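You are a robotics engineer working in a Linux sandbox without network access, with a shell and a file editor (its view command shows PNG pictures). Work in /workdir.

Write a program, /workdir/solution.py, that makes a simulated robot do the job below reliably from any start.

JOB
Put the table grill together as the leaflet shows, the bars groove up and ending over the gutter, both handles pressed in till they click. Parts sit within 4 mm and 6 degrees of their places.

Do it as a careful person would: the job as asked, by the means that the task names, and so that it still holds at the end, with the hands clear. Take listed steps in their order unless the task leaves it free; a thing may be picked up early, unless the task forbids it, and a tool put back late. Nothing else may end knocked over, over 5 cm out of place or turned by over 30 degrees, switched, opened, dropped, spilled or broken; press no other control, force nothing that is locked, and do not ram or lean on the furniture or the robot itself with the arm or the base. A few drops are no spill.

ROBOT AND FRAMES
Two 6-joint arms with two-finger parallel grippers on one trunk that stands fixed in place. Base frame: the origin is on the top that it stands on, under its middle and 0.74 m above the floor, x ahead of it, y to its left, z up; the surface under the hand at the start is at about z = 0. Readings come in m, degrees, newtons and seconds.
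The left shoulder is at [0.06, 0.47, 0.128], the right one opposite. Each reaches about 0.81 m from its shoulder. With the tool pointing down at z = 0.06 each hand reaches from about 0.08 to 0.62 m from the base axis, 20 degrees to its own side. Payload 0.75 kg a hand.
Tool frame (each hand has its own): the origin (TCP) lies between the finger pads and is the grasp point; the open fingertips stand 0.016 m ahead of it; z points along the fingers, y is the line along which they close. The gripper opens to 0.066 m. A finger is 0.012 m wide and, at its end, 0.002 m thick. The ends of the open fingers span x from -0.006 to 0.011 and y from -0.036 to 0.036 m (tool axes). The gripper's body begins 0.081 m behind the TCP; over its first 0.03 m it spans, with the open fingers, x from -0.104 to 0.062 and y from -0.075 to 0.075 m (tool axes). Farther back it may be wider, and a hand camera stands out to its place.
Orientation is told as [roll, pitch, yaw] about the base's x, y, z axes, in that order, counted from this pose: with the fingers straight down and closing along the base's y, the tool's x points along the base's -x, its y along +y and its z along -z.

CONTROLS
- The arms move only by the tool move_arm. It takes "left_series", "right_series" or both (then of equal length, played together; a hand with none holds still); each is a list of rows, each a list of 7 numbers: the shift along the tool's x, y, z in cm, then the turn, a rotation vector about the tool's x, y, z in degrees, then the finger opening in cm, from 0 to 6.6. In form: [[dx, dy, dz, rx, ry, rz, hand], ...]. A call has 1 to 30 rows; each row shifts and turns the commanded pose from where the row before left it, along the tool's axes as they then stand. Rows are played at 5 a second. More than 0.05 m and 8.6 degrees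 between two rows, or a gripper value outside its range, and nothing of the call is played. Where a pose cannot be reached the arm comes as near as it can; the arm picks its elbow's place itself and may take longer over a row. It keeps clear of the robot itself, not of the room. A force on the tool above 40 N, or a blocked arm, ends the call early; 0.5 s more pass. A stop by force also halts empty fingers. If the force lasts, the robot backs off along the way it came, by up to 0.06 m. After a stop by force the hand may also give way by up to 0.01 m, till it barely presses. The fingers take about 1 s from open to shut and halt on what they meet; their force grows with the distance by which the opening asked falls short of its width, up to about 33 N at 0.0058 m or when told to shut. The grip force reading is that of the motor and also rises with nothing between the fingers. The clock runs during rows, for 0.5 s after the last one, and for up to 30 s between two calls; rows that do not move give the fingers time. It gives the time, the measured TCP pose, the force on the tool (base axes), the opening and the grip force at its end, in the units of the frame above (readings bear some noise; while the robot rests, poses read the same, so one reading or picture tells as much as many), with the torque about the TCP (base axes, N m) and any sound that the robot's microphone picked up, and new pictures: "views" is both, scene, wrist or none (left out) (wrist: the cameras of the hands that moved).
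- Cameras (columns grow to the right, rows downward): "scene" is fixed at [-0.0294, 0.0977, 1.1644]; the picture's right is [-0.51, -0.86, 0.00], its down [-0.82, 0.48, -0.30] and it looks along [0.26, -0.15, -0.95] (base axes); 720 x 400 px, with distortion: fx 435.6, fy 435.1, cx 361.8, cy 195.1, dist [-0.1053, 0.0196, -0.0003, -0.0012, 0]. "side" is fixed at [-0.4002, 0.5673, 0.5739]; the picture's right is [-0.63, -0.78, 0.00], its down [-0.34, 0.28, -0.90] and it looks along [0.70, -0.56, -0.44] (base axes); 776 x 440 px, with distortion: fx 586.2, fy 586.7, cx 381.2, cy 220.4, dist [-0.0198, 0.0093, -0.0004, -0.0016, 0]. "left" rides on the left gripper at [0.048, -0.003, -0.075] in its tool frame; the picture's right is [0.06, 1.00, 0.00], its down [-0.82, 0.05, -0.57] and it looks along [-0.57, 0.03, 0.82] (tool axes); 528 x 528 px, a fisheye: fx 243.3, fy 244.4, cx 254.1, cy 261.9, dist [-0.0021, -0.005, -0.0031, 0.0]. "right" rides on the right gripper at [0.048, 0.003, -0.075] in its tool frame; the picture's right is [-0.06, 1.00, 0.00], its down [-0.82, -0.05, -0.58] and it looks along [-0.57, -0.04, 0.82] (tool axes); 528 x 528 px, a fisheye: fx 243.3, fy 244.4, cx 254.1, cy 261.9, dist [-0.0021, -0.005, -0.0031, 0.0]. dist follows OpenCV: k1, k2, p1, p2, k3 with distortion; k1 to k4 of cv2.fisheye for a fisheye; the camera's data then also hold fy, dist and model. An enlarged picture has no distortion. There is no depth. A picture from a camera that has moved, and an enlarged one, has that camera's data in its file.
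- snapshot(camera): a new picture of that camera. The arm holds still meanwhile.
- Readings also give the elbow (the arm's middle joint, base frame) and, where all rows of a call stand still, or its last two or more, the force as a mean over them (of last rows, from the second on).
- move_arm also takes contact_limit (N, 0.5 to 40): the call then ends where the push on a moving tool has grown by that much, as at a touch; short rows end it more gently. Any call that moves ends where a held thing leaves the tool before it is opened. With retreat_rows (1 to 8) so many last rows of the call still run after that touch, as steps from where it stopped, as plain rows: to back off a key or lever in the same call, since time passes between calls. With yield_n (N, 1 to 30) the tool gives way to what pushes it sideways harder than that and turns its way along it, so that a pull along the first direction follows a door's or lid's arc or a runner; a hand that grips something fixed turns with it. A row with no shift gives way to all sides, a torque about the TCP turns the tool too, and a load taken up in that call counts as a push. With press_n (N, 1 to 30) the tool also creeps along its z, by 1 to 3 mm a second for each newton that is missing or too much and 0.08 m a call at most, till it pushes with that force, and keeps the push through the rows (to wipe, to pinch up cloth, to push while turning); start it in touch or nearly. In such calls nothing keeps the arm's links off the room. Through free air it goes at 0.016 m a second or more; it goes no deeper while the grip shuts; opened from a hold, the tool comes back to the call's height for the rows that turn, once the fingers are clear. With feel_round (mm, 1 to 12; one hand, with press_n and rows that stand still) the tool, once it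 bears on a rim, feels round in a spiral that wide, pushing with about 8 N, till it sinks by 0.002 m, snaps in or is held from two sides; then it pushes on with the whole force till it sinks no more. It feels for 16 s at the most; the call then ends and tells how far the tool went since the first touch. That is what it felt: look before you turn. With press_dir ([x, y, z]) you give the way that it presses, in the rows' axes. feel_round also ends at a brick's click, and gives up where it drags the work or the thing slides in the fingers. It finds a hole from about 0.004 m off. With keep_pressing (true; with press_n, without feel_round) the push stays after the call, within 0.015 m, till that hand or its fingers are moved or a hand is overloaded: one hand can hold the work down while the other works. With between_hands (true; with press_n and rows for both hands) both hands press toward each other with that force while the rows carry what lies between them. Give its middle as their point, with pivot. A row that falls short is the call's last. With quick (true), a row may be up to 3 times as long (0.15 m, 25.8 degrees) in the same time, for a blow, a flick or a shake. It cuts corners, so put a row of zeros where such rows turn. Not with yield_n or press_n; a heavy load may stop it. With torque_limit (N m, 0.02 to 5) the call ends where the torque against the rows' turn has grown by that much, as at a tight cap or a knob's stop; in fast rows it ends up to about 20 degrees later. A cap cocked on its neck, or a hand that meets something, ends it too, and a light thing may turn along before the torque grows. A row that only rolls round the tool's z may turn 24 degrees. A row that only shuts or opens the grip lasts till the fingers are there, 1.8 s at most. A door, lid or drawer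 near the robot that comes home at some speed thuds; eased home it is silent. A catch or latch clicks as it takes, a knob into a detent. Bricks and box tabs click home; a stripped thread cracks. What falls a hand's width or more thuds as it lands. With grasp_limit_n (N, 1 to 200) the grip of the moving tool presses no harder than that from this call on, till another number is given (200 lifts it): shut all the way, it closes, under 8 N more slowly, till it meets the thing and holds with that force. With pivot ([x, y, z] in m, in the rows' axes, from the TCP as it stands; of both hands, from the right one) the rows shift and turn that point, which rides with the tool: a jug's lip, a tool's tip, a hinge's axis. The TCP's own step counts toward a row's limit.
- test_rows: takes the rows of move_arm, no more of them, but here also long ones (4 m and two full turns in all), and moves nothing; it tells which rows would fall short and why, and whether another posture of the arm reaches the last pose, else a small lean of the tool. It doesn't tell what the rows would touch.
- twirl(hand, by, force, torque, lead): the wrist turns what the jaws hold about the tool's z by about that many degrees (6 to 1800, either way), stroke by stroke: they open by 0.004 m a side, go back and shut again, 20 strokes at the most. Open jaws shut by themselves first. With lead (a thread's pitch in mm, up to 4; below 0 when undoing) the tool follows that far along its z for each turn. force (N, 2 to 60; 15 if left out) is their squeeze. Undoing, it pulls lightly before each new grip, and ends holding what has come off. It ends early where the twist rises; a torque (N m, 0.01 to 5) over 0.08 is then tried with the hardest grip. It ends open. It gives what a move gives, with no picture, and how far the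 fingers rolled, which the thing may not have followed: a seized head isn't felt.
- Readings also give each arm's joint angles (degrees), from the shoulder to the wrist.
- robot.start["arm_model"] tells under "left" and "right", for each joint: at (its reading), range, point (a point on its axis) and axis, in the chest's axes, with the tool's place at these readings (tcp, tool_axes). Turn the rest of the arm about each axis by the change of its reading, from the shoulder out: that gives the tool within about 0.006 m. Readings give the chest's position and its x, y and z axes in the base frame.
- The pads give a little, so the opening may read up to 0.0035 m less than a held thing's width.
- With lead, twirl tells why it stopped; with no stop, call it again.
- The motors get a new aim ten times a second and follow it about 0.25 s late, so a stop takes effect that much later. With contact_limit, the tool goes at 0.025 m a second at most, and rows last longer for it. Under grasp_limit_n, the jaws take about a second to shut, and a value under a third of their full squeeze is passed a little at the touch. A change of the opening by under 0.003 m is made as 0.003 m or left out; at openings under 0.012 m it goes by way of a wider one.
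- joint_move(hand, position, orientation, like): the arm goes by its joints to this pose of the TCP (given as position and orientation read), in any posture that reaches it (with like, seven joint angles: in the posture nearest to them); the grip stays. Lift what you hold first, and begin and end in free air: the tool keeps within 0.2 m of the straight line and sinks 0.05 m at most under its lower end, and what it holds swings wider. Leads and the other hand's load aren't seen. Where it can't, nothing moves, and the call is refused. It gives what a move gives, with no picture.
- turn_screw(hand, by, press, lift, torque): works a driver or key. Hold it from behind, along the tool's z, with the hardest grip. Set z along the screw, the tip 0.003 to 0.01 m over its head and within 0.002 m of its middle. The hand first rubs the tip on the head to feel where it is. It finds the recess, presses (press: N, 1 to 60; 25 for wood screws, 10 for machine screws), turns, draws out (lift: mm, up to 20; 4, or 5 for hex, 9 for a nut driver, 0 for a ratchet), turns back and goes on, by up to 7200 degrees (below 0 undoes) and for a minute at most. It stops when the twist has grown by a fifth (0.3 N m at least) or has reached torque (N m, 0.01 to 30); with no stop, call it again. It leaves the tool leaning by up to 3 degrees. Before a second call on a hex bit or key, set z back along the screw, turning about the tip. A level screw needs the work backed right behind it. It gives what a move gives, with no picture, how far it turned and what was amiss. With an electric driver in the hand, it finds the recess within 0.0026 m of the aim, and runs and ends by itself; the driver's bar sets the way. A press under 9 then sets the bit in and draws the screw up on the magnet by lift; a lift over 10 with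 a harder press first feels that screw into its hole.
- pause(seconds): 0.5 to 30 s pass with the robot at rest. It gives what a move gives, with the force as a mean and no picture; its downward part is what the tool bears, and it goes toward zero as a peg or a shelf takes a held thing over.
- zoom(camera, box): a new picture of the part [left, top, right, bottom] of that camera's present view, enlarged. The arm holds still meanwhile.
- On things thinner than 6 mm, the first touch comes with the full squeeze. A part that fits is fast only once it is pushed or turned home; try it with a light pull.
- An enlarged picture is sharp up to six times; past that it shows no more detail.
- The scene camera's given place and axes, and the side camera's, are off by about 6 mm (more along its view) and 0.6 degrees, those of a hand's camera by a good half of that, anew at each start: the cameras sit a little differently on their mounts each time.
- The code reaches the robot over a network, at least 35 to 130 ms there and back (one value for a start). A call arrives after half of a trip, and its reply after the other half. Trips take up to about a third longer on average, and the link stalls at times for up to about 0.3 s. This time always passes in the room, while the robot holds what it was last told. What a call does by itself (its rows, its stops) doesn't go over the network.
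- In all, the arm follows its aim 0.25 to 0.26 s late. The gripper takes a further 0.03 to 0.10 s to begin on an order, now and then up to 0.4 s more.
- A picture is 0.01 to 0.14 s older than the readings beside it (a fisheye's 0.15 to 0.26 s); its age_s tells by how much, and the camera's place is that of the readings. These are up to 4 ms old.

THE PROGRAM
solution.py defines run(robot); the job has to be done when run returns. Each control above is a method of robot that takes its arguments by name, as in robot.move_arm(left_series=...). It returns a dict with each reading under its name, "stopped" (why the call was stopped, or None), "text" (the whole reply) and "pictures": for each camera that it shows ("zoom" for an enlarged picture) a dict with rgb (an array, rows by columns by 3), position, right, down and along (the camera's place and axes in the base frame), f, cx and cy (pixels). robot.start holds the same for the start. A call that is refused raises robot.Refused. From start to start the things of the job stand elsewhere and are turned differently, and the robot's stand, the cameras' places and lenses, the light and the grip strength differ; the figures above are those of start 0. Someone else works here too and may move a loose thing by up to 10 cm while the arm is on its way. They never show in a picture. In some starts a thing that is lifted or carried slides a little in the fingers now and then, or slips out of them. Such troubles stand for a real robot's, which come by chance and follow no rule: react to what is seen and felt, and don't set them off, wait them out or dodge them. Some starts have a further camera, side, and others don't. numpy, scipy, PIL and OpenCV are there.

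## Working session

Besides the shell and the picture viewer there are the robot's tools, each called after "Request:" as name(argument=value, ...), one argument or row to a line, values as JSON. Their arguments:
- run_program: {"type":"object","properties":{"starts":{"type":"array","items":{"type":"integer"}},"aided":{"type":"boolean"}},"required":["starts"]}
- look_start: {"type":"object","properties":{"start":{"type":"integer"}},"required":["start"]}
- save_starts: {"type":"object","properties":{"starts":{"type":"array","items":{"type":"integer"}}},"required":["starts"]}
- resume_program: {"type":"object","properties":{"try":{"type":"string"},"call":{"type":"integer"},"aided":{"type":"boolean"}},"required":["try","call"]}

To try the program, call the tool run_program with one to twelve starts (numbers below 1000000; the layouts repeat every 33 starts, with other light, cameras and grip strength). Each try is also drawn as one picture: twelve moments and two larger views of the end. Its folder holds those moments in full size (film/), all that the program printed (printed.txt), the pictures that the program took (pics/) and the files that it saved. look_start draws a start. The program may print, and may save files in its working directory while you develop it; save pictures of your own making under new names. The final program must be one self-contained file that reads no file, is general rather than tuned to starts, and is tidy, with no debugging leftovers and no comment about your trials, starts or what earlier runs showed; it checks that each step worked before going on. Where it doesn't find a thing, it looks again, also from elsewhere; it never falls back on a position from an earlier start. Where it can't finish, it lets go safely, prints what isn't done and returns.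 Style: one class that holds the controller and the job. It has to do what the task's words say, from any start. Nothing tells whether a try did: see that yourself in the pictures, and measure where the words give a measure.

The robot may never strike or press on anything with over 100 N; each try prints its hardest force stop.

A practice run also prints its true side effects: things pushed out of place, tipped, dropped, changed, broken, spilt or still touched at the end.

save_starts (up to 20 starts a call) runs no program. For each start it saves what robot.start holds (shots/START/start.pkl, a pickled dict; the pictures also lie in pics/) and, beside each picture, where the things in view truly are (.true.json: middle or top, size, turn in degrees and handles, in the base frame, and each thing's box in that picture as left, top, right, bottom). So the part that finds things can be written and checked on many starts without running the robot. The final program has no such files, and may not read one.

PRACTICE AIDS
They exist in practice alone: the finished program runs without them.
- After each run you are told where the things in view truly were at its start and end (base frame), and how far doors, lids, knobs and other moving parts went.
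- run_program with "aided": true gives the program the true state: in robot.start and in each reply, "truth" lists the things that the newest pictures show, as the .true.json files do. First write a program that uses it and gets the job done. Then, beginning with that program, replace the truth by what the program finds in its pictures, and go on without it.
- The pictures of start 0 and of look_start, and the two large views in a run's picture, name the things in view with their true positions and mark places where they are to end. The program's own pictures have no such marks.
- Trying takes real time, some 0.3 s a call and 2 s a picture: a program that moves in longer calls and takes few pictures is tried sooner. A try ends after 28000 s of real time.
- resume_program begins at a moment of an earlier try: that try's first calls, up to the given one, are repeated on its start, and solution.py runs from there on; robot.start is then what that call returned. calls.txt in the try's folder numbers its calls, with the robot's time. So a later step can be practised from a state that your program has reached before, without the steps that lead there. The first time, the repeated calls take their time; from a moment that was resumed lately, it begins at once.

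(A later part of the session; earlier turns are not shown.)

```bash
cd /workdir && cat src/e_steps.py
```

```text
# ---------------------------------------------------------------- the leaflet's steps, and ways to hold the parts

def make_step(name, kind, place, slope=0.0, cant=0.0, mouth=8.0, yaw=0.0):
    """A part's seat in the firebox. It is let go canted about its lower edge; its guides begin `mouth` higher.

    Before that it hovers clear of the guides and, but for the cup that hangs outside, of the firebox's rim.
    """
    seat = pose(np.array(place) * MM) @ spin(x=slope) @ spin(z=yaw)
    edge = pose([0, -np.sign(cant) * SHAPES[kind].high[1], 0])
    return Record(name=name, kind=kind, seat=seat, loose=seat @ edge @ spin(x=cant) @ inv(edge), mouth=mouth * MM,
                  lead=np.sign(cant) * np.array([0, 2.5 * MM, 0]), care={"handle": 3, "bar": 2}.get(kind, 1),
                  hover=max(0 if kind == "cup" else 125 - place[2], mouth + 25) * MM)


STEPS = ([make_step(f"brick {n}", "brick", (0, s * 35.5, 32), cant=s * 9, mouth=6) for n, s in enumerate(SIDES, 1)]
         + [make_step("ember pan", "pan", (0, 0, 52), mouth=49),
            make_step("grease cup", "cup", (96, -104, 22.8), mouth=6),
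            make_step("gutter", "gutter", (0, -99.5, 65.7)),
            make_step("upper rail", "rail", (0, 55, 83), mouth=18),
            make_step("lower rail", "rail", (0, -55, 78), mouth=18)]
         + [make_step(f"bar {n}", "bar", (x, -7.6, 99), slope=2.6, yaw=90) for n, x in enumerate(NOTCHES, 1)]
         + [make_step(f"handle {n}", "handle", (s * 134, 0, 130.8), mouth=20.5, yaw=90)
            for n, s in enumerate(SIDES, 1)])

# The parts that bar the way to a part once they are in.
COVERS = {"brick": ("pan",), "pan": ("rail",), "cup": ("gutter",), "gutter": ("bar",), "rail": ("bar",)}
# Pinches across a part's length: y and z of the fingertips, the hand's roll about x, the width (mm), and a cost.
PINCHES = {
    "brick": [(0, 7, 0, 50, 0), (0, 9, 10, 50, 5), (0, 9, -10, 50, 5), (0, 12.5, 12, 50, 12), (0, 12.5, -12, 50, 12)]
             + [(s * 10, 10, -s * 90, 20, 1) for s in SIDES],
    "pan": [(s * 44.6, 5.5, 0, 1.8, 0) for s in SIDES],
    "cup": [(0, 14, 0, 36, 0), (0, 22, 0, 36, 1), (0, 20, 180, 36, 1)],
    "gutter": [(0, 5, 0, 26.6, 0), (0, 13, 180, 26.6, 0)] + [(s * 12.55, 5.5, 0, 1.5, 0.2) for s in SIDES]
              + [(-s * 4, 9, -s * 90, 18, 1) for s in SIDES],
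    "rail": [(0, 9, 0, 4, 0), (0, 21, 180, 4, 0), (0, 19, 0, 4, 8)] + [(-s * 2, 15, -s * 90, 30, 0) for s in SIDES],
    "bar": [(0, 3.5, 0, 24, 0), (0, 7.5, 0, 24, 2.5), (0, 21, 180, 24, 0.5)]
           + [(-s * 7.1, 8.2, -s * 44, 21.5, 4) for s in SIDES],
    "handle": [(6 * np.sin(r * DEG), -6 * np.cos(r * DEG), r, 18.4, (r / 90) ** 2 / 2) for r in range(-135, 136, 15)],
}
# Pinches across a handle's peg: the place along it (mm), and a cost.
PEG_PINCHES = ((-25, 4), (-52, 6))
# Places along the part (mm), and the distance from its middle that costs one point.
SLIDES = {"brick": ((0, 10, 20), 10), "pan": ((0, 25, 50), 25), "cup": ((0,), 1), "gutter": ((0, 25, 50), 35),
          "rail": ((0, 38, 76), 45), "bar": ((0, 20, 40, 60), 35), "handle": ((0, 12, 28), 20)}


@functools.cache
def symmetries(kind):
    """Changes of a part's pose that leave it looking the same."""
    turns = [spin(z=z) for z in range(0, 360, 15 if kind == "cup" else 180)]
    if kind == "brick":
        turns += [pose([0, 0, 20 * MM]) @ spin(x=180) @ T for T in turns]
    return np.array(turns)


@functools.cache
def grasps_of(kind):
    """Tool poses in the part's frame at which a hand can close on it; those that a symmetry links form a family."""
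    slides, scale = SLIDES[kind]
    slides = sorted({s * x for x in slides for s in SIDES})
    tilts = range(-40, 41, 20) if kind == "handle" else range(-60, 61, 5 if kind == "cup" else 10)
    pinches = [(pose(np.array([x, y, z]) * MM) @ spin(x=roll + 180), width,
                cost + (x / scale) ** 2 * (8 if kind == "rail" and roll % 180 else 1))
               for (y, z, roll, width, cost), x in itertools.product(PINCHES[kind], slides)]
    if kind == "handle":
        pinches += [(pose(np.array([28, 0, z]) * MM) @ spin(y=90) @ spin(x=roll) @ pose([0, 0, 5 * MM]), 6, cost)
                    for z, cost in PEG_PINCHES for roll in (60, 75, 90, 105, 120, -60, -75, -90, -105, -120)]
    rows = []
    for (T, width, cost), tilt, flip in itertools.product(pinches, tilts, (0, 180)):
        back = 6 * abs(np.sin(tilt * DEG)) + 8 * np.cos(tilt * DEG)
        T = T @ pose([0, 0, -back * MM]) @ spin(y=tilt) @ spin(z=flip) @ pose([0, 0, -8 * MM])
        rows.append((T, width * MM, cost + (tilt / 30) ** 2))
    T, width, cost = map(np.array, zip(*rows))
    part = [(SHAPES[kind], np.eye(4))]
    wide, shut = (clearance(gripper_spheres(T, gap), part, 0.005) for gap in (width + 0.01, width))
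    fits = np.flatnonzero((wide > 2 * MM) & (shut > (-0.3 if kind == "handle" else -3) * MM))
    T = (symmetries(kind)[:, None] @ T[fits]).reshape(-1, 4, 4)
    _, first, number = np.unique(T.round(5).reshape(-1, 16) + 0.0, axis=0, return_index=True, return_inverse=True)
    family, source = number.reshape(-1, len(fits)).min(0)[first % len(fits)], fits[first % len(fits)]
    return Record(T=T[first], width=width[source], cost=cost[source], family=family)


def crowding(kind, T, width, options):
    """The cost of closing a second hand at each of the grasps `options` while one holds the part at T."""
    grasps = grasps_of(kind)
    spheres = gripper_spheres(grasps.T[options], grasps.width[options] + 0.012)
    room = clearance(spheres, gripper_solids(T, width + 0.012), 0.015)
    return np.where(room > 0.006, (0.015 - room) / 0.005, np.inf)


def mismatch(kind, T, goal):
    """The distance and the angle by which a part lies off a goal, whichever way round."""
    angles = [norm(twist_between(T, G)[3:]) for G in goal @ symmetries(kind)]
    angle = np.arccos(min(T[:3, 2] @ goal[:3, 2], 1)) if kind == "cup" else min(angles)
    return norm(middle_of(kind, T) - middle_of(kind, goal)), angle


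def rolled(kind, T, eye):
    """A part's pose, and its other rests about the same axis, which look much the same from a distant eye."""
    rolls = {"bar": (0, 41, -41, 90, -90), "gutter": (0, 90, -90), "rail": (0, 90, -90),
             "handle": (0, 45, -45, 66, -66, 85, -85, 108, -108)}.get(kind, ())
    mark = np.zeros(3) if kind == "handle" else middle_of(kind, np.eye(4))
    ray, poses = apply(T, mark) - eye, [T]
    for roll in rolls:
        R = level(T) @ rest_pose(kind, roll, 0)
        R = shifted(R, eye + ray * (apply(R, mark)[2] - eye[2]) / ray[2] - apply(R, mark))
        if np.dot(mismatch(kind, R, T), (200, 5)) > 1:
            poses.append(R)
    return poses
```

View /tmp/p164.png

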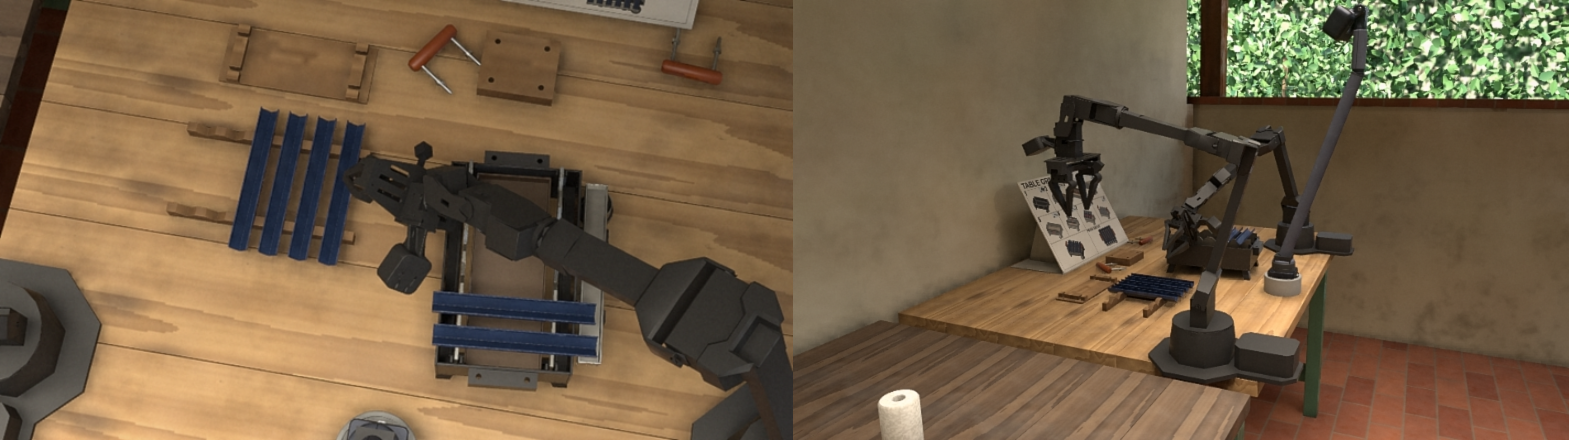

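```bash
cd /workdir && sed -n '1,14p;40,102p;135,189p;604,782p;837,876p' src/f_job.py
```

```text
# ---------------------------------------------------------------- the controller and the job

# How far each joint trails its aim, and the torque (N m) with which it answers a further radian.
FRICTION = np.array([0.3, 0.65, 0.46, 0.22, 0.18, 0.35]) * DEG
STIFFNESS = np.array([100, 300, 220, 75, 100, 30])
CAMERA_NOISE = spread(0.4, 0.12)
WIDE_OPEN = 0.066
STAND_OFF = 0.055
TABLE = (np.array([0.03, -0.68]), np.array([0.78, 0.72]))
# Costs in planning, and the merit of taking first a thing that has been moved.
CRAMPED, HAND_OVER, PUT_DOWN, UNSETTLED = 5.0, 6.0, 18.0, 30.0
# The number of troubles after which a step is given up.
PATIENCE = 12

class GrillBuilder:
    """Finds the parts, calibrates both arms on the firebox and builds the grill step by step."""

    def __init__(self, robot):
        self.robot, self.rng = robot, np.random.default_rng(0)
        self.hands = [self.make_hand("left", 0), self.make_hand("right", 18)]
        self.furniture = [(MAST, np.eye(4))] + [(FOOT, pose(h.arm.shoulder * [1, 1, 0])) for h in self.hands]
        self.things, self.placed, self.phantoms, self.snags, self.firebox = [], {}, [], [], None
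        self.scene_error, self.first_views, self.cameras = np.eye(4), [], collections.deque(maxlen=30)
        self.clicked, self.fallen, self.failures = False, [], 0
        deviations = np.r_[np.array([1.2, 1.2, 1.2, 3, 3, 3]) * DEG, [4 * MM] * 3, [0.6 * DEG] * 3,
                           [4 * MM] * 3, [0.7 * DEG] * 3]
        self.covariance = np.diag(np.r_[deviations, deviations, [1e-5] * 6] ** 2)

    def make_hand(self, name, first):
        """An arm's state, its grip and its calibration, whose errors begin at `first` in the covariance."""
        start = self.robot.start
        arm, T, lens = arm_geometry(start, name), read_pose(start, name), make_view(start["pictures"][name])
        return Record(name=name, arm=arm, side=np.sign(arm.shoulder[1]), lens=lens,
                      q=inverse(arm, T)[0], lag=np.zeros(6), force=np.zeros(3), inverted=False,
                      opening=WIDE_OPEN, gap=WIDE_OPEN, load=None, hold=None, width=0.0,
                      offsets=np.zeros(6), base=np.eye(4), eye=inv(T) @ lens.T,
                      span=slice(first, first + 18), anchors=0)

    def other(self, hand):
        return self.hands[hand is self.hands[0]]

    # ------------------------------------------------------------ where everything is

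    def tool(self, hand, q=None):
        return hand.base @ forward(hand.arm, hand.q if q is None else q)[0]

    def joints_for(self, hand, T):
        return inverse(hand.arm, inv(hand.base) @ T)

    def note(self, reply):
        """Takes in the readings. The joints trail their aims by `lag`."""
        self.clicked |= bool(re.search(r"heard.*(snap|click)", reply["text"]))
        for hand in self.hands:
            q = inverse(hand.arm, read_pose(reply, hand.name))[0] + hand.offsets
            hand.q, hand.lag = q, hand.lag + hand.q - q
            hand.gap, angles = reply[hand.name + "_finger_gap"], np.array(reply[hand.name + "_joint angles"])[JOINTS]
            hand.inverted = angles[2] * DEG < ELBOW_SET_OFF or angles[4] < 0
            hand.force = np.array(reply.get(hand.name + "_mean force", reply[hand.name + "_ft_force"]))
            if hand.load:
                hand.load.T = self.tool(hand) @ hand.hold

    def solids(self, *without):
        return [(SHAPES[t.kind], t.T) for t in self.things if not among(t, without)]

    def arm_solids(self, hand, q=None):
        q = hand.q if q is None else q
        return gripper_solids(self.tool(hand, q), hand.gap) + link_solids(hand.arm, q)

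    def nearest_hand(self, T):
        return min(self.hands, key=lambda hand: norm(T[:3, 3] - hand.arm.shoulder))

    def loose(self, kind):
        return [t for t in self.things if t.kind == kind and not among(t, self.placed.values())]

    def forget(self, thing):
        self.things = [t for t in self.things if t is not thing]

    def play(self, hand, path, still=0, unload=False):
        """Runs through joint angles, aiming past each by the joints' friction. To unload is to give up a push."""
        q, lag = hand.q, np.clip(hand.lag, -FRICTION, FRICTION)
        aims, run = [q + (hand.lag if unload else lag)], np.zeros(6)
        for target in path:
            moves, way = np.abs(target - q) > 0.08 * DEG, np.sign(target - q)
            run = np.where(moves, (way * run > 0) * run + target - q, run)
            q, lag = np.where(moves, target, q), np.where(moves, way * np.maximum(way * lag, 0.85 * FRICTION), lag)
            aims.append(q + lag)
        self.send(hand, aims + aims[-1:] * still)
        hand.lag = np.where(np.abs(run) > 3 * DEG, np.sign(run) * FRICTION, hand.lag)

    def bear_down(self, hand, force):
        """With the fingertips on something, aims the joints so far past it that they push straight down so hard."""
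        T, axes, points = forward(hand.arm, hand.q)
        torques = np.cross(axes, T[:3, 3] + 16 * MM * T[:3, 2] - points) @ (hand.force - force * UP)
        self.send(hand, [hand.q + hand.lag + share * torques / STIFFNESS for share in [0, 0.4] + [0.8] * 5])

    def follow(self, hand, corners, stride, **options):
        """Goes along a line through joint angles, easing in and out, with rows no longer than stride."""
        dense = np.vstack([np.linspace(a, b, 12, endpoint=False) for a, b in zip([hand.q, *corners], corners)]
                          + [corners[-1]])
        T = forward(hand.arm, dense)[0]
        length = np.r_[0, np.cumsum(separation(T[1:], T[:-1], 0.28) + 1e-9)]
        calls = int(length[-1] / (20 * stride)) + 1
        for k in range(calls):
            count = int(length[-1] / calls / stride) + 2
            paces = np.minimum(np.minimum(np.arange(1, count + 3), np.arange(count + 2, 0, -1)), 3)
            marks = (k + np.cumsum(paces) / paces.sum()) * length[-1] / calls
            self.play(hand, np.column_stack([np.interp(marks, length, angles) for angles in dense.T]), **options)

    def glide(self, hand, T, stride=0.012, **options):
        """Goes straight to the tool pose T."""
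        start = self.tool(hand)
        twist = twist_between(start, T)
        q, slack = self.joints_for(hand, np.array([nudged(start, twist * u) for u in np.linspace(0.2, 1, 5)]))
        if slack.min() < -6 * DEG:
            raise Trouble("out of reach")
        self.follow(hand, q, stride, **options)

    def settle(self, hand, T, tolerance=1.0 * MM, tries=3):
        """Corrects what the soft joints left over, sideways more finely than along the fingers."""
        pushed = np.zeros(3)
        for _ in range(tries):
            miss = twist_between(self.tool(hand), T)
            pushed += miss[:3]
            if norm(miss * [1, 1, 0.4, 0.04, 0.04, 0.08]) < tolerance:
                break
            if norm(pushed) > 0.012 and norm(hand.force) > 14:
                raise Trouble("the hand is held back")
            if norm(miss * [1, 1, 1, 0.2, 0.2, 0.2]) > 0.015:
                self.glide(hand, T)
            else:
                self.play(hand, [hand.q + 0.85 * (self.joints_for(hand, T)[0] - hand.q)])

    # ------------------------------------------------------------ planning

    def rate(self, hand, tools, widths, solids, height=0.05):
        """The cost of holding something at each of the tool poses: above CRAMPED where the fingers must squeeze in."""
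        slack = np.min([self.joints_for(hand, T)[1] for T in (tools, backed(tools), raised(tools, height))], axis=0)
        cost = np.full(len(tools), np.inf)
        usable = np.flatnonzero((slack > 2 * DEG) & (tools[:, 2, 2] < -0.4))
        if len(usable):
            spheres = gripper_spheres(tools[usable], widths[usable] + 0.006)
            room = np.minimum(clearance(spheres, solids + self.furniture, 0.008), height_of(spheres) + 0.003)
            arm = clearance(forearm_spheres(hand.arm, self.joints_for(hand, tools[usable])[0]), solids + self.furniture)
            tight = ((0.008 - room) / 0.004) ** 2 + 10 * np.maximum(0.5 - room / MM, 0)
            cost[usable] = (np.where((room > -2.5 * MM) & (arm > 0.02), tight, np.inf)
                            + np.maximum(1 - slack[usable] / (15 * DEG), 0))
        return cost + sum(3 * (norm(tools[:, :3, 3] - snag, axis=1) < 0.025) for snag in self.snags)

    def picking_costs(self, hand, thing):
        """The cost of taking a thing up with each grasp. After failures, chance has a say in it."""
        grasps = grasps_of(thing.kind)
        chance = min(self.failures, 4) * self.rng.random(len(grasps.T))
        return grasps.cost + chance + self.rate(hand, thing.T @ grasps.T, grasps.width, self.solids(thing))

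    def seating_costs(self, step, thing):
        """For each hand's name, the cost of building the part in with each grasp, whichever way round."""
        grasps, costs = grasps_of(step.kind), {}
        tools = self.firebox.T @ step.loose @ grasps.T
        both = np.array([self.rate(hand, tools, grasps.width, self.solids(thing), step.hover) for hand in self.hands])
        unavoidable = np.clip(both.min() - 3, 0, 2.5 * CRAMPED)
        for hand, rated in zip(self.hands, both - unavoidable):
            least = np.full(len(grasps.T), np.inf)
            np.minimum.at(least, grasps.family, np.where(rated < CRAMPED, rated, np.inf))
            costs[hand.name] = step.care * (grasps.cost + least[grasps.family])
        return costs

    def meeting(self, giver, kind, held, taken):
        """A part's pose in the air that the giver reaches with the grasp `held`, and the other hand with `taken`."""
        count, taker = 4000, self.other(giver)
        parts = pose(self.rng.uniform([0.18, -0.2, 0.12], [0.5, 0.2, 0.34], (count, 3)),
                     Rotation.from_quat(self.rng.normal(size=(count, 4))).as_matrix())
        tools = parts[:, None] @ np.array([held, backed(held), taken, backed(taken)])
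        (q, a), (p, b) = self.joints_for(giver, tools[:, :2]), self.joints_for(taker, tools[:, 2:])
        q, p, slack = q[:, 0], p[:, 0], np.minimum(a, b).min(1)
        stretch = np.max([norm(parts[:, :2, 3] - hand.arm.shoulder[:2], axis=1) for hand in self.hands], axis=0)
        cost = (2 * np.maximum(tools[:, ::2, 2, 2], 0).sum(1) - 3 * np.minimum(slack, 0.3) + 5 * parts[:, 2, 3]
                + 0.2 * (np.abs(q[:, 3:]).sum(1) + np.abs(p[:, 3:]).sum(1))
                + 0.7 * (norm((parts - self.firebox.T)[:, :2, 3], axis=1) < 0.17) - 2 * (kind == "pan") * parts[:, 2, 2]
                + 12 * np.maximum(stretch - 0.63, 0))
        solids = self.solids(giver.load) + self.furniture
        for k in [k for k in np.argsort(cost) if slack[k] > 5 * DEG][:30]:
            spheres, part = gripper_spheres(tools[k], WIDE_OPEN), shape_spheres(SHAPES[kind], parts[k])
            arms = forearm_spheres(giver.arm, q[k]), forearm_spheres(taker.arm, p[k])
            every = np.vstack([*spheres, part, *arms])
            if (height_of(every) > 0.06 and clearance(every, solids) > 0.035
                    and clearance(np.vstack([*spheres[2:], arms[1], part]), link_solids(giver.arm, q[k])) > 0.02
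                    and clearance(np.vstack([*spheres[:2], arms[0], part]), link_solids(taker.arm, p[k])) > 0.02):
                return parts[k]
        return None

    def relay(self, hand, kind, held, width, seating):
        """The cheapest hand-over from the grasp `held` that leads to the seat, at once or by handing back."""
        grasps, onward = grasps_of(kind), seating[self.other(hand).name]
        for _ in range(2):
            options = np.argsort(onward)[:min(np.isfinite(onward).sum(), 600)]
            if len(options):
                costs = HAND_OVER + onward[options] + crowding(kind, held, width, options)
                for k in [k for k in np.argsort(costs) if np.isfinite(costs[k])][:5]:
                    place = self.meeting(hand, kind, held, grasps.T[options[k]])
                    if place is not None:
                        return Record(cost=costs[k], grasp=options[k], place=place)
            if "back" not in seating:
                seating["back"] = {}
            if hand.name not in seating["back"]:
                own, options = seating[hand.name], np.argsort(grasps.cost)[:900]
                back = np.full(len(own), np.inf)
                for k in [k for k in np.argsort(own) if np.isfinite(own[k])][:40:5]:
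                    costs = own[k] + crowding(kind, grasps.T[k], grasps.width[k], options)
                    back[options] = np.minimum(back[options], costs)
                seating["back"][hand.name] = HAND_OVER + grasps.cost + back
            onward = seating["back"][hand.name]
        return None

    def plan_pick(self, thing, step, hands):
        """The hand and grasp with which a thing gets to its seat most easily."""
        grasps, seating, plans = grasps_of(step.kind), self.seating_costs(step, thing), []
        picking = [(hand, self.picking_costs(hand, thing)) for hand in hands]
        for hand, costs in picking:
            direct = costs + seating[hand.name] - grasps.cost
            plans += [(direct.min(), hand, direct.argmin()), (costs.min() + PUT_DOWN, hand, costs.argmin())]
        for hand, costs in picking:
            order = np.argsort(costs)
            for k in order[np.unique(np.geomspace(1, max(np.isfinite(costs).sum(), 1), 14).astype(int)) - 1]:
                if costs[k] + HAND_OVER < min(plan[0] for plan in plans):
                    relay = self.relay(hand, step.kind, grasps.T[k], grasps.width[k], seating)
                    plans += [(costs[k] + relay.cost, hand, k)] if relay else []
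        cost, hand, grasp = min(plans, key=lambda plan: plan[0])
        return Record(cost=cost, hand=hand, grasp=grasp)

    def choose(self, step):
        """The loose part that lies on the grill, or else is easiest to build in; and a hand to measure it with."""
        loose = self.loose(step.kind)
        middles = [apply(inv(self.firebox.T), middle_of(t.kind, t.T)) for t in loose]
        on_grill = [t for t, (x, y, z) in zip(loose, middles) if abs(x) < 0.15 and -0.125 < y < 0.085 and z > 0.03]
        loose = on_grill or loose
        if not loose:
            raise Lost(f"no {step.kind} is to be seen")
        seating, grasps, options = self.seating_costs(step, loose[0]), grasps_of(step.kind), []
        for thing, hand in itertools.product(loose, self.hands):
            costs = self.picking_costs(hand, thing)
            cost = min((costs + seating[hand.name] - grasps.cost).min(),
                       costs.min() + HAND_OVER + min(seating[self.other(hand).name].min(), 2 * HAND_OVER),
                       100 + norm(thing.T[:3, 3] - hand.arm.shoulder))
            options.append((cost - thing.merit, thing, hand))
        return min(options, key=lambda option: option[0])[1:]

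    def opening_for(self, T, width, solids):
        """The opening that leaves the fingers most room, between the part and what stands round it."""
        margins = np.array([1.7, 2.3, 3, 4, 5, 6, 8]) * MM
        room = clearance(gripper_spheres(np.tile(T, (len(margins), 1, 1)), width + 2 * margins), solids, 0.008)
        merits = np.minimum(margins, room) + np.where(room > 1.5 * MM, 0.1, -0.5) * margins
        return width + 2 * margins[merits.argmax()]

    # ------------------------------------------------------------ handling

    def close_on(self, hand, thing, width):
        """Shuts the fingers and takes the thing as the hand's load, centred between them."""
        before, hand.opening = hand.opening, 0.0
        self.play(hand, [], still=3)
        if not width - 0.0045 < hand.gap < width + 0.003:
            self.open_to(hand, max(before, hand.gap + 0.01))
            raise Trouble(f"the fingers did not close on the {thing.kind} as they should")
        hand.load, hand.width, hand.hold = thing, width, inv(self.tool(hand)) @ thing.T

    def let_go(self, hand, opening):
        hand.load = None
        hand.opening = float(np.clip(opening, 0.012, WIDE_OPEN))
        self.play(hand, [], still=3)
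        self.withdraw(hand)

    def withdraw(self, hand):
        """Draws the hand back or up, whichever touches least."""
        T = self.tool(hand)
        ends = np.array([backed(T), raised(backed(T, 0.03), 0.03), raised(T, STAND_OFF)])
        q, slack = self.joints_for(hand, T + np.array([0.1, 0.2, 0.35, 0.5, 0.75, 1])[:, None, None, None] * (ends - T))
        by_shoulder = np.linspace(hand.q, [hand.q - [0, 0.1, 0, 0, 0, 0]], 7)[1:]
        ways = np.concatenate([q[:, slack[-1] > -2 * DEG], by_shoulder], 1)
        rooms = self.rooms(hand, ways)
        lost = np.maximum(np.minimum(self.rooms(hand, hand.q), 0.003) - rooms, 0).sum(-1)
        merit = (np.minimum(rooms.min(-1), 0.02) - 10 * lost).sum(0) - 0.001 * np.arange(ways.shape[1])
        self.follow(hand, ways[:, merit.argmax()], 0.01, still=2)

    def reach_for(self, hand, thing, grasp, solids):
        """Brings the open fingers round a thing, after a last look from close by."""
        grasps, shape = grasps_of(thing.kind), SHAPES[thing.kind]
        T = thing.T @ grasps.T[grasp]
        self.open_to(hand, self.opening_for(T, grasps.width[grasp], solids + [(shape, thing.T)]))
        self.travel(hand, backed(T), still=2)
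        sight = self.look(hand, thing, closely=False)
        fit = fit_pose([sight], shape, thing.T, spread(1.5, 1))
        if fit.count > 15 and fit.support < 0.4:
            raise Lost(f"the {thing.kind} has gone")
        thing.T = fit.T
        T, floor = thing.T @ grasps.T[grasp], min(apply(thing.T, shape.corners)[:, 2].min(), 0.002)
        T = raised(T, np.clip(floor + 0.7 * MM - height_of(gripper_spheres(T, hand.opening)), 0, 0.003))
        self.glide(hand, backed(T, 0.024))
        self.settle(hand, backed(T, 0.024), 1.3 * MM)
        free = hand.force
        self.glide(hand, T, 0.005)
        for _ in range(2):
            short = (T - self.tool(hand))[:3, 3] @ T[:3, 2]
            if (free - hand.force) @ T[:3, 2] > 14:
                if short > 0.004:
                    self.snags.append(T[:3, 3])
                    self.glide(hand, backed(T), 0.008, unload=True)
                    raise Trouble("the fingers land on something")
                T = backed(T, short)
                self.play(hand, [hand.q], unload=True)
            self.settle(hand, T, 1.3 * MM, 1)

    def pointing_at(self, tips, deviation):
    def pick(self, step):
        """Takes up a part for this step, and gives the hand that holds it; none if the part is at a seat already."""
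        thing, hand = self.choose(step)
        self.inspect(hand, thing)
        if any(self.register(each, thing) for each in STEPS if each.kind == step.kind and each.name not in self.placed):
            return None
        thing.merit -= 5
        plan = self.plan_pick(thing, step, self.hands)
        if plan.hand is not hand and np.isfinite(plan.cost):
            hand = plan.hand
            self.inspect(hand, thing)
            plan = self.plan_pick(thing, step, [hand])
        grasps = grasps_of(thing.kind)
        tight = self.rate(hand, thing.T @ grasps.T[[plan.grasp]], grasps.width[[plan.grasp]], self.solids(thing))[0]
        on_table = middle_of(thing.kind, thing.T)[2] < 0.025
        may_push = self.failures % 3 == 2 or (self.failures % 3 == 0 and on_table)
        if not np.isfinite(plan.cost) or (tight > CRAMPED and may_push):
            push = self.plan_push(thing)
            if push.cost < (tight + 10 if np.isfinite(plan.cost) else np.inf):
                self.nudge(thing, push)
                raise Trouble(f"the {thing.kind} had to be pushed free")
        if not np.isfinite(plan.cost):
            raise Trouble(f"no hand gets at the {thing.kind}")
        self.reach_for(hand, thing, plan.grasp, self.solids(thing))
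        self.close_on(hand, thing, grasps.width[plan.grasp])
        self.glide(hand, raised(self.tool(hand), 0.05), 0.008)
        return hand

    def hand_over(self, giver, relay):
        """Passes the load to the other hand, and gives that hand."""
        taker, thing = self.other(giver), giver.load
        self.retire(taker)
        self.travel(giver, relay.place @ inv(giver.hold), still=2)
        self.weigh_up(giver)
        self.reach_for(taker, thing, relay.grasp, self.arm_solids(giver))
        self.close_on(taker, thing, grasps_of(thing.kind).width[relay.grasp])
        self.let_go(giver, giver.width + 0.012)
        self.retire(giver)
        return taker
```

```bash
cd /workdir; cat tools/mock.py; cat tools/build.py; sed -n '323,351p;782,836p;877,1130p' src/f_job.py
```

```text
"""Kinematic mock: real planner, perfect perception."""
import sys,time,traceback;sys.path.insert(0,'/workdir/tools')
import lib
from layouts import *
np.set_printoptions(precision=3,suppress=True,linewidth=200)
def fake_fit(sights,shape,T,cov,tries=0):
    return Record(T=T,information=np.eye(6)*1e7,support=.8,each=np.full(len(sights),.8),count=100,firmness=.8)
class Mock(GrillBuilder):
    def play(s,hand,path,still=0,**kw):
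        s.calls+=1;s.rows+=len(path)+still
        if len(path): hand.q=np.array(path[-1])
        hand.gap=hand.opening or s.w;hand.force=np.zeros(3)
        if hand.load: hand.load.T=s.tool(hand)@hand.hold
        if kw.get('press_n'): s.clicked=True
        return dict(text='click')
    def check_grill(s): pass
    def bear_down(s,h,f): s.clicked=True
    def refit(s,thing,sights): return fake_fit(sights,0,thing.T,0)
    def close_on(s,hand,thing,width): s.w=width;super().close_on(hand,thing,width)
    def look(s,hand,subject,closely=True):
        s.pics+=1;x=s.sight(hand,hand.lens,hand.q,subject);x.anchored,x.wide,x.hand=True,hand.lens,hand;return x
    def hand_over(s,g,r): s.ev.append('%s>%.0f'%(g.name[0],r.cost));return super().hand_over(g,r)
    def put_down(s,h,step=None): s.ev.append('down');return super().put_down(h,step)
def setup(n):
    start,tr=layout(n)
    b=Mock(Record(start=start));b.calls=b.rows=b.pics=0;b.ev=[];lib.explain=lambda *a:0
    th=things_of(tr)
    for t in th:
        t.T=shifted(t.T,-UP*min(apply(t.T,SHAPES[t.kind].corners)[:,2].min(),0))
    th.append(Record(kind='leaflet',T=pose([max(.62,max(apply(t.T,SHAPES[t.kind].corners)[:,0].max() for t in th if abs(t.T[1,3])<.24)+.02),0,0])))
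    for t in th: t.eye,t.merit=None,0
    b.things=th;b.firebox=next(t for t in th if t.kind=='firebox');b.firebox.T=level(b.firebox.T);lib.fit_pose=fake_fit
    for h in b.hands: h.force=np.zeros(3);b.retire(h,True)
    return b
def one(n):
    t0=time.time();b=setup(n);out=[]
    b.calibrate()
    for st in STEPS:
        b.ev=[];t1=time.time()
        try:
            b.back_off();b.build_in(st)
            if st.kind=='handle': b.back_off();b.press_home(b.placed[st.name])
        except Trouble as e:
            b.ev.append('FAIL %s @%s'%(e,[f.name for f in traceback.extract_tb(sys.exc_info()[2])][2:]))
            for h in b.hands:
                if h.load: b.things=[t for t in b.things if t is not h.load];h.load=None
                h.q=b.joints_for(h,pose([.33,.5*h.side,.3],DOWN_AXES))[0]
        if b.ev or time.time()-t1>15: out.append('%s %s%s'%(st.name[0]+st.name[-1] if st.kind in('bar','brick','handle') else st.kind,' '.join(b.ev),' %.0fs'%(time.time()-t1) if time.time()-t1>15 else ''))
    return '%d: %.0fs calls %d rows %d | '%(n,time.time()-t0,b.calls,b.rows)+'; '.join(out)
if __name__=='__main__':
    from multiprocessing import Pool
    with Pool(2) as p:
        for o in p.imap(one,[int(a) for a in sys.argv[1:]]): print(o,flush=True)
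"""build.py [final | dev [v=N] [resume=runs/X/state_N.pkl] [script=file]]"""
import glob,sys,re,base64,zlib,pickle
files=sorted(glob.glob('/workdir/src/[a-z]_*.py'))
t='\n\n'.join(open(f).read().rstrip('\n')+'\n' for f in files)
open('/workdir/tools/lib.py','w').write(t)
opt=dict(a.split('=') for a in sys.argv[1:] if '=' in a)
if 'final' in sys.argv: open('/workdir/solution.py','w').write(t)
if 'dev' in sys.argv:
    res=None
    if 'resume' in opt:
        d=pickle.load(open(opt['resume'],'rb'))
        for h in d['hands']: h.lens.image=None
        res=(int(re.findall(r'\d+',opt['resume'])[-1]),base64.b64encode(zlib.compress(pickle.dumps(d))).decode())
    script=open(opt['script']).read() if 'script' in opt else 'def SCRIPT(b): b.build();b.finish();_print([s.name for s in b.open_steps()])\n'
    open('/workdir/solution.py','w').write(t+'\nVERBOSE=%s\nRESUME=%r\nDROP=%r\n'%(opt.get('v',1),res,'drop' in opt and (float(opt['drop']),opt.get('kinds','brick pan cup gutter rail bar handle')))+script+open('/workdir/tools/dev_tail.py').read())
    def go_and_look(self, hand, subject, earlier=(), distances=(0.16, 0.26), lowest=35, margin=0.03):
        """Goes to the free place from which a picture adds most to what is known of the subject, and takes it."""
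        count, rng = 1500, self.rng
        far = rng.uniform(*distances, count) + 0.2 * (rng.random(count) < 0.3) * rng.random(count)
        aim = (about(2, rng.uniform(0, 2 * np.pi, count))
               @ about(1, np.arccos(rng.uniform(-1, -np.sin(lowest * DEG), count))))
        cameras = pose(middle_of(subject.kind, subject.T) - far[:, None] * aim[..., 2],
                       aim @ about(2, rng.uniform(0, 2 * np.pi, count)) @ about(0, -rng.uniform(0.15, 0.5, count)))
        q, slack = self.joints_for(hand, cameras @ inv(hand.eye))
        cost = 0.35 * np.abs(q - hand.q).max(1) + 8 * np.maximum(far - distances[1], 0)
        order = [k for k in np.argsort(cost + 0.8 * rng.random(count)) if slack[k] > 3 * DEG][:90]
        order = [k for k, room in zip(order, self.rooms(hand, q[order], WIDE_OPEN) if order else ())
                 if room.min() > margin][:20]
        prior = inv(inv(spread(5, 5)) + sum(self.telling(sight, subject) for sight in earlier))
        merits = []
        for k in order:
            doubt = self.sensitivity(hand, q[k])[1] if subject is self.firebox else prior
            told = self.telling(self.sight(hand, hand.lens, q[k], subject), subject)
            merits.append(np.linalg.slogdet(np.eye(6) + doubt @ told)[1] / 2 - cost[k])
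        for best in np.argsort(merits)[::-1][:4]:
            try:
                way = self.route(hand, q[order[best]], 60)
            except Trouble:
                continue
            self.follow(hand, way, 0.034, still=2)
            self.open_to(hand, WIDE_OPEN)
            return self.look(hand, subject, closely=subject is not self.firebox)
        raise Trouble(f"no place to see the {subject.kind} from")

    def pointing_at(self, tips, deviation):
        """Tool poses with the fingertips at these points, turned and leaning by chance; and how far they lean."""
        leans = self.rng.normal(0, deviation, tips.shape) * [1, 1, 0]
        axes = Rotation.from_rotvec(leans).as_matrix() @ about(2, self.rng.uniform(0, 2 * np.pi, len(tips))) @ DOWN_AXES
        return pose(tips - 16 * MM * axes[..., 2], axes), norm(leans, axis=1)

    def pushes(self, thing, way):
        """Poses of the shut fingers behind or on a thing from which they can move it that way, with costs."""
        shape, count = SHAPES[thing.kind], 600
        on_top, middle = self.rng.random(count) < 0.3, middle_of(thing.kind, thing.T)
        edges, tops = apply(thing.T, shape.mid), apply(thing.T, top_points(shape, thing.T))
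        edges, tops = (points[self.rng.integers(len(points), size=count)] for points in (edges, tops))
        behind = edges - 0.008 * way / norm(way) - 0.005 * UP
        tips = np.where(on_top[:, None], tops, np.maximum(behind, [-1, -1, 0.001]))
        tools, leans = self.pointing_at(tips, 0.25)
        room = clearance(gripper_spheres(tools, 0.0), [(shape, thing.T)])
        costs = 8 * on_top + (np.cross(tips - middle, way)[:, 2] / norm(way) / 0.03) ** 2 + 5 * leans
        usable = room > np.where(on_top, -0.003, 0.003)
        tools[on_top, 2, 3] -= 0.005
        return tools[usable], costs[usable]

    def plan_push(self, thing):
        """The hand, its pose and the way for a push that gives the fingers most room round a part."""
        shape, solids, start, ways = SHAPES[thing.kind], self.solids(thing), thing.T, []
        given = np.minimum(clearances(shape_spheres(shape, start), solids), 0.001) - 0.002
        for angle, length in itertools.product(range(0, 360, 30), (0.012, 0.025, 0.05, 0.08)):
            way = length * (level(start) @ spin(z=angle))[:3, 0]
            path = np.array([shifted(start, way * u) for u in (0.3, 0.6, 1)])
            if (clearances(shape_spheres(shape, path), solids) > given).all():
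                thing.T = path[-1]
                cost = min(self.picking_costs(hand, thing).min() for hand in self.hands)
                ways.append((min(cost, 40 - 100 * length), way))
                thing.T = start
        plans = [Record(cost=np.inf)]
        for cost, way in sorted(ways, key=lambda pair: pair[0])[:12]:
            tools, costs = self.pushes(thing, way)
            for hand in self.hands if len(tools) else ():
                total = cost + costs + sum(self.rate(hand, pose(way * u) @ tools, np.full(len(tools), -0.006), solids)
                                           for u in (0, 0.6, 1.2)) / 2
                plans.append(Record(cost=total.min(), hand=hand, T=tools[total.argmin()], way=way))
        return min(plans, key=lambda plan: plan.cost)

    def nudge(self, thing, push):
        """Pushes or drags a part along with the shut fingertips."""
        hand, T, way = push.hand, push.T, push.way
        self.retire(self.other(hand))
        hand.opening = 0.0
        self.travel(hand, backed(T), still=2)
        self.glide(hand, backed(T, 0.012))
        self.settle(hand, backed(T, 0.012))
        self.sink(hand, T)
        thing.T, thing.merit, self.fallen = shifted(thing.T, way), UNSETTLED, [thing]
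        self.glide(hand, shifted(T, way * (1 + 0.009 / norm(way))), 0.004)
        self.glide(hand, backed(self.tool(hand)), 0.008, unload=True)

    def sink(self, hand, T):
        """Goes down toward T till the hand is borne up, and gives the height at which that was."""
        free, height = hand.force[2], (self.tool(hand) - T)[2, 3]
        for _ in range(12):
            before = height
            self.glide(hand, raised(T, max(height - 0.007, -0.002)), 0.003)
            height = (self.tool(hand) - T)[2, 3]
            if height < 0.0005 or (hand.force[2] - free > 6 and before - height < 0.005):
                break
        return height

    def lower(self, hand, goal, mouth, lead):
        """Lowers the load into its guides, `lead` to the side; where it lands on their rim, it lifts and tries anew.

        Tells whether it went down.
        """
        T, height = shifted(goal @ inv(hand.hold), lead), mouth
        handle = hand.load.kind == "handle"
        for attempt in range(2 if handle else 4):
            aim = shifted(T, [*self.rng.normal(0, attempt * 0.15 * MM, 2), 0])
            self.glide(hand, raised(aim, height + 0.009), unload=attempt > 0)
            for above in (0.006, 0.004, 0.0025):
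                now = (self.tool(hand) - T)[2, 3]
                self.settle(hand, raised(aim, min(height + above, max(now - 0.001, height + 0.001))), 0.5 * MM, 1)
            height = self.sink(hand, aim)
            if height < (6 if handle else 2.2 + 0.4 * attempt) * MM:
                break
        else:
            self.glide(hand, raised(T, mouth + 0.02), 0.008, still=2, unload=True)
            return False
        down = self.tool(hand)
        for push in (2, 3.5, 5) if lead.any() else ():
            self.glide(hand, shifted(down, -push * lead), 0.002, unload=True)
            if (T - self.tool(hand))[:3, 3] @ lead > lead @ lead:
                break
        self.play(hand, [hand.q], unload=True)
        return True

    def seen_at_seat(self, step, thing):
        """The fit of a part about its seat, from where the hands are."""
        self.loosen_firebox(1, 0.5)
        sights = [self.look(hand, thing) for hand in self.hands]
        return fit_near(sights, thing.kind, self.firebox.T @ step.seat, 3)

    def stands_in_holes(self, step, handle):
        """Whether a handle that is still held stands upright with its pegs in the lug's holes."""
        fit = self.seen_at_seat(step, handle)
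        distance, angle = mismatch("handle", fit.T, self.firebox.T @ step.seat)
        return fit.support > 0.55 and distance < 4.5 * MM and angle < 6 * DEG

    def install(self, hand, step):
        """Measures the load over its seat, lowers it into the seat and lets go of it."""
        thing, planned, self.clicked = hand.load, hand.hold, False
        for attempt in range(6 if step.kind == "handle" else 3):
            if step.kind == "cup" or not attempt:
                self.retire(self.other(hand))
                within = inv(self.firebox.T) @ self.goal_for(hand, step)[0]
                self.travel(hand, raised(self.firebox.T @ within, step.hover) @ inv(hand.hold), still=2)
            self.loosen_firebox(1, 0.5)
            sights = self.weigh_up(hand)
            if not any(sight.anchored for sight in sights):
                if not any(self.go_and_look(self.other(hand), self.firebox).anchored for _ in range(2)):
                    raise Lost("the firebox is not where it was")
                self.weigh_up(hand)
            if norm(twist_between(planned, hand.hold) * np.repeat([1, 0.08], 3)) > 0.02:
                raise Trouble(f"the {thing.kind} has shifted in the fingers")
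            goal = self.firebox.T @ within
            self.glide(hand, raised(goal, step.hover) @ inv(hand.hold))
            if self.lower(hand, goal, step.mouth, self.firebox.T[:3, :3] @ step.lead):
                if step.kind != "handle" or self.clicked or self.stands_in_holes(step, thing):
                    break
                self.glide(hand, raised(self.tool(hand), step.hover), 0.008, still=2)
        else:
            self.put_down(hand, step)
            raise Trouble(f"the {thing.kind} does not go down")
        self.let_go(hand, self.opening_for(self.tool(hand), hand.width, self.solids()))
        thing.T, thing.merit = self.firebox.T @ step.seat, UNSETTLED
        self.verify(step, thing)

    def plan_press(self, handle):
        """A hand, and a pose in which its shut fingertips lie across the top of a handle's grip."""
        along = self.rng.uniform(-0.012, 0.012, 1500)
        tools, leans = self.pointing_at(handle.T[:3, 3] + along[:, None] * handle.T[:3, 0] + 9.2 * MM * UP, 0.15)
        costs = np.array([self.rate(hand, tools, np.zeros(len(tools)), self.solids(handle)) for hand in self.hands])
        costs += (along / 0.012) ** 2 + (leans / 0.15) ** 2 + 8 * (tools[:, :3, 0] @ handle.T[:3, 0]) ** 2
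        costs += min(self.failures, 3) * self.rng.random((2, 1))
        if not np.isfinite(costs.min()):
            raise Trouble("no hand gets at the handle")
        which, k = np.unravel_index(costs.argmin(), costs.shape)
        return self.hands[which], tools[k]

    def press_home(self, handle):
        """Presses a handle straight down, harder and harder till it clicks."""
        (hand, T), self.clicked = self.plan_press(handle), False
        self.retire(self.other(hand))
        hand.opening = 0.0
        self.travel(hand, backed(T), still=2)
        self.glide(hand, raised(T, 0.008))
        self.settle(hand, raised(T, 0.006))
        try:
            self.sink(hand, T)
            for force in (12, 18, 24, 29, 33, 35, 36, 36):
                if not self.clicked and norm((T - self.tool(hand))[:3, 3]) < 0.009:
                    self.bear_down(hand, force)
        finally:
            handle.home = self.clicked
        self.play(hand, [hand.q], still=2, unload=True)
        self.glide(hand, backed(self.tool(hand)))
        if not handle.home:
            raise Trouble("the handle does not click")

    def verify(self, step, thing):
        """Makes sure that a part just let go sits at its seat."""
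        fit = self.seen_at_seat(step, thing)
        if not (step.kind == "handle" and self.clicked):
            if fit.support < 0.4:
                raise Lost(f"the {thing.kind} is not at its seat")
            if fit.firmness < 0.42:
                raise Trouble(f"the {thing.kind} is not clearly seen at its seat")
            thing.T = fit.T
        if not self.register(step, thing):
            raise Trouble(f"the {thing.kind} does not sit right")
        thing.home |= self.clicked

    def register(self, step, thing):
        """Counts a part as built in for this step if it lies at the step's seat, and tells whether it does."""
        distance, angle = mismatch(thing.kind, thing.T, self.firebox.T @ step.seat)
        if distance < 3 * MM and angle < 4.5 * DEG:
            self.snags = []
            thing.within, thing.home = inv(self.firebox.T) @ thing.T, step.kind != "handle"
            self.placed[step.name] = thing
        return step.name in self.placed

    def goal_for(self, hand, step):
        """The way round in which the hand best builds in its load as it now holds it, and the cost of that."""
        goals = self.firebox.T @ step.loose @ symmetries(step.kind)
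        widths = np.full(len(goals), hand.width)
        costs = self.rate(hand, goals @ inv(hand.hold), widths, self.solids(hand.load), step.hover)
        return goals[costs.argmin()], costs.min()

    def free_spots(self, hand, rests):
        """Poses of the load, in any of these rests, at which the hand can leave it on the table; the nearest first."""
        count, solids = 6000, self.solids(hand.load)
        spots = pose(self.rng.uniform([0.08, -0.55, 0], [0.55, 0.55, 0], (count, 3)),
                     about(2, self.rng.uniform(0, 2 * np.pi, count)))
        spots = spots @ np.array(rests)[self.rng.integers(len(rests), size=count)]
        spots = spots[np.argsort(np.abs(spots[:, 1, 3]) + 0.3 * spots[:, 0, 3])]
        spots = spots[self.joints_for(hand, spots @ inv(hand.hold))[1] > 5 * DEG][:1500]
        spots = spots[clearance(shape_spheres(SHAPES[hand.load.kind], spots), solids + self.furniture) > 0.025]
        return spots[self.rate(hand, spots @ inv(hand.hold), np.full(len(spots), hand.width), solids) < 2]

    def put_down(self, hand, step=None):
        """Lays the load on a free spot of the table: for a step, on one from which that is easier."""
        thing = hand.load
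        upright = pose(axes=DOWN_AXES) @ hand.hold
        upright = shifted(upright, -UP * apply(upright, SHAPES[thing.kind].corners)[:, 2].min())
        spots = self.free_spots(hand, [rest_pose(thing.kind, *rest[:2]) for rest in RESTS[thing.kind][:2]])
        spots = spots if len(spots) else self.free_spots(hand, [upright])
        if not len(spots):
            raise Trouble(f"no place to put the {thing.kind} down")
        spot, least = spots[0], np.inf
        for thing.T in spots[:120:6] if step else ():
            cost = self.plan_pick(thing, step, self.hands).cost
            spot, least = (thing.T, cost) if cost < least else (spot, least)
            if least < HAND_OVER:
                break
        T = spot @ inv(hand.hold)
        self.retire(self.other(hand))
        self.travel(hand, raised(T, 0.06))
        self.glide(hand, raised(T, 0.012 if step else 0.06))
        height = self.sink(hand, T)
        self.play(hand, [hand.q], unload=True)
        self.let_go(hand, self.opening_for(self.tool(hand), hand.width, self.solids()))
        thing.T, thing.merit, self.fallen = spot, UNSETTLED, [thing]
        if step and height > 0.005:
            raise Lost(f"the {thing.kind} does not lie on the table")

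    def build_in(self, step):
        """Brings a part to its seat, by way of the other hand or the table where one grasp will not do."""
        hand = next((hand for hand in self.hands if hand.load), None) or self.pick(step)
        for _ in range(5):
            if not hand:
                return None
            if self.goal_for(hand, step)[1] < 4 * CRAMPED:
                return self.install(hand, step)
            relay = self.relay(hand, step.kind, inv(hand.hold), hand.width, self.seating_costs(step, hand.load))
            if relay and (step.kind != "cup" or relay.cost < 2 * HAND_OVER):
                hand = self.hand_over(hand, relay)
            else:
                self.put_down(hand, step)
                hand = self.pick(step)
        raise Trouble(f"the {step.kind} does not get to its seat")

    # ------------------------------------------------------------ the job

    def back_off(self):
        """Takes the hands out of whatever they are near."""
        for hand in sorted(self.hands, key=lambda hand: bool(hand.load)):
            if not hand.load and hand.opening == 0:
                self.open_to(hand, hand.width + 0.01)
            if self.rooms(hand, hand.q).min() < 0.02:
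                self.withdraw(hand)
            if hand.inverted:
                self.unbend(hand)

    def empty_hands(self):
        for hand in self.hands:
            if hand.load:
                self.put_down(hand)

    def open_steps(self):
        return [step for step in STEPS if step.name not in self.placed or not self.placed[step.name].home]

    def build(self):
        """Takes the steps in their order, each again after a trouble. Checks the grill between kinds and at the end."""
        troubles, lost, checked_for = collections.Counter(), True, STEPS[0].kind
        while self.open_steps() or checked_for:
            steps = self.open_steps() or STEPS[-1:]
            step = next((s for s in steps if s.kind == steps[0].kind and troubles[s.name] < PATIENCE), None)
            if not step:
                return
            self.failures, coming = troubles[step.name], step.kind if self.open_steps() else None
            try:
                self.back_off()
                if lost:
                    self.empty_hands()
                    self.take_stock(step.kind)
                    lost = False
                elif checked_for != coming:
                    count = len(self.placed)
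                    self.check_grill()
                    if len(self.placed) < count:
                        raise Trouble("the grill has been disturbed")
                    checked_for = coming
                elif step.name not in self.placed:
                    self.build_in(step)
                else:
                    self.press_home(self.placed[step.name])
            except (Trouble, self.robot.Refused, ValueError) as trouble:
                print(f"{step.name}: {trouble}")
                troubles[step.name] += 1
                lost = lost or isinstance(trouble, Lost) or troubles[step.name] % 3 == 0

    def finish(self):
        """Lets go of everything, takes the hands away and tells what is left undone."""
        retreats = [functools.partial(self.retire, hand) for hand in self.hands]
        for action in (self.back_off, self.empty_hands, self.back_off, *retreats):
            with contextlib.suppress(Trouble, self.robot.Refused):
                action()
        undone = ", ".join(step.name for step in self.open_steps())
        print(f"Not done: {undone}." if undone else "The grill is put together.")


def run(robot):
```

Request:
save_starts(
  starts=[20,21,22,23,24,25,26,27,28,29,30,31,32],
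)

```text
shots/20: start.pkl, pics/000_scene.true.json, pics/000_right.true.json, pics/000_left.true.json, pics/000_side.true.json
shots/21: start.pkl, pics/000_scene.true.json, pics/000_right.true.json, pics/000_left.true.json, pics/000_side.true.json
shots/22: start.pkl, pics/000_scene.true.json, pics/000_right.true.json, pics/000_left.true.json, pics/000_side.true.json
shots/23: start.pkl, pics/000_scene.true.json, pics/000_right.true.json, pics/000_left.true.json, pics/000_side.true.json
shots/24: start.pkl, pics/000_scene.true.json, pics/000_right.true.json, pics/000_left.true.json, pics/000_side.true.json
shots/25: start.pkl, pics/000_scene.true.json, pics/000_right.true.json, pics/000_left.true.json, pics/000_side.true.json
shots/26: start.pkl, pics/000_scene.true.json, pics/000_right.true.json, pics/000_left.true.json, pics/000_side.true.json
shots/27: start.pkl, pics/000_scene.true.json, pics/000_right.true.json, pics/000_left.true.json, pics/000_side.true.json
shots/28: start.pkl, pics/000_scene.true.json, pics/000_right.true.json, pics/000_left.true.json, pics/000_side.true.json
shots/29: start.pkl, pics/000_scene.true.json, pics/000_right.true.json, pics/000_left.true.json, pics/000_side.true.json
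shots/30: start.pkl, pics/000_scene.true.json, pics/000_right.true.json, pics/000_left.true.json, pics/000_side.true.json
shots/31: start.pkl, pics/000_scene.true.json, pics/000_right.true.json, pics/000_left.true.json, pics/000_side.true.json
shots/32: start.pkl, pics/000_scene.true.json, pics/000_right.true.json, pics/000_left.true.json, pics/000_side.true.json
```

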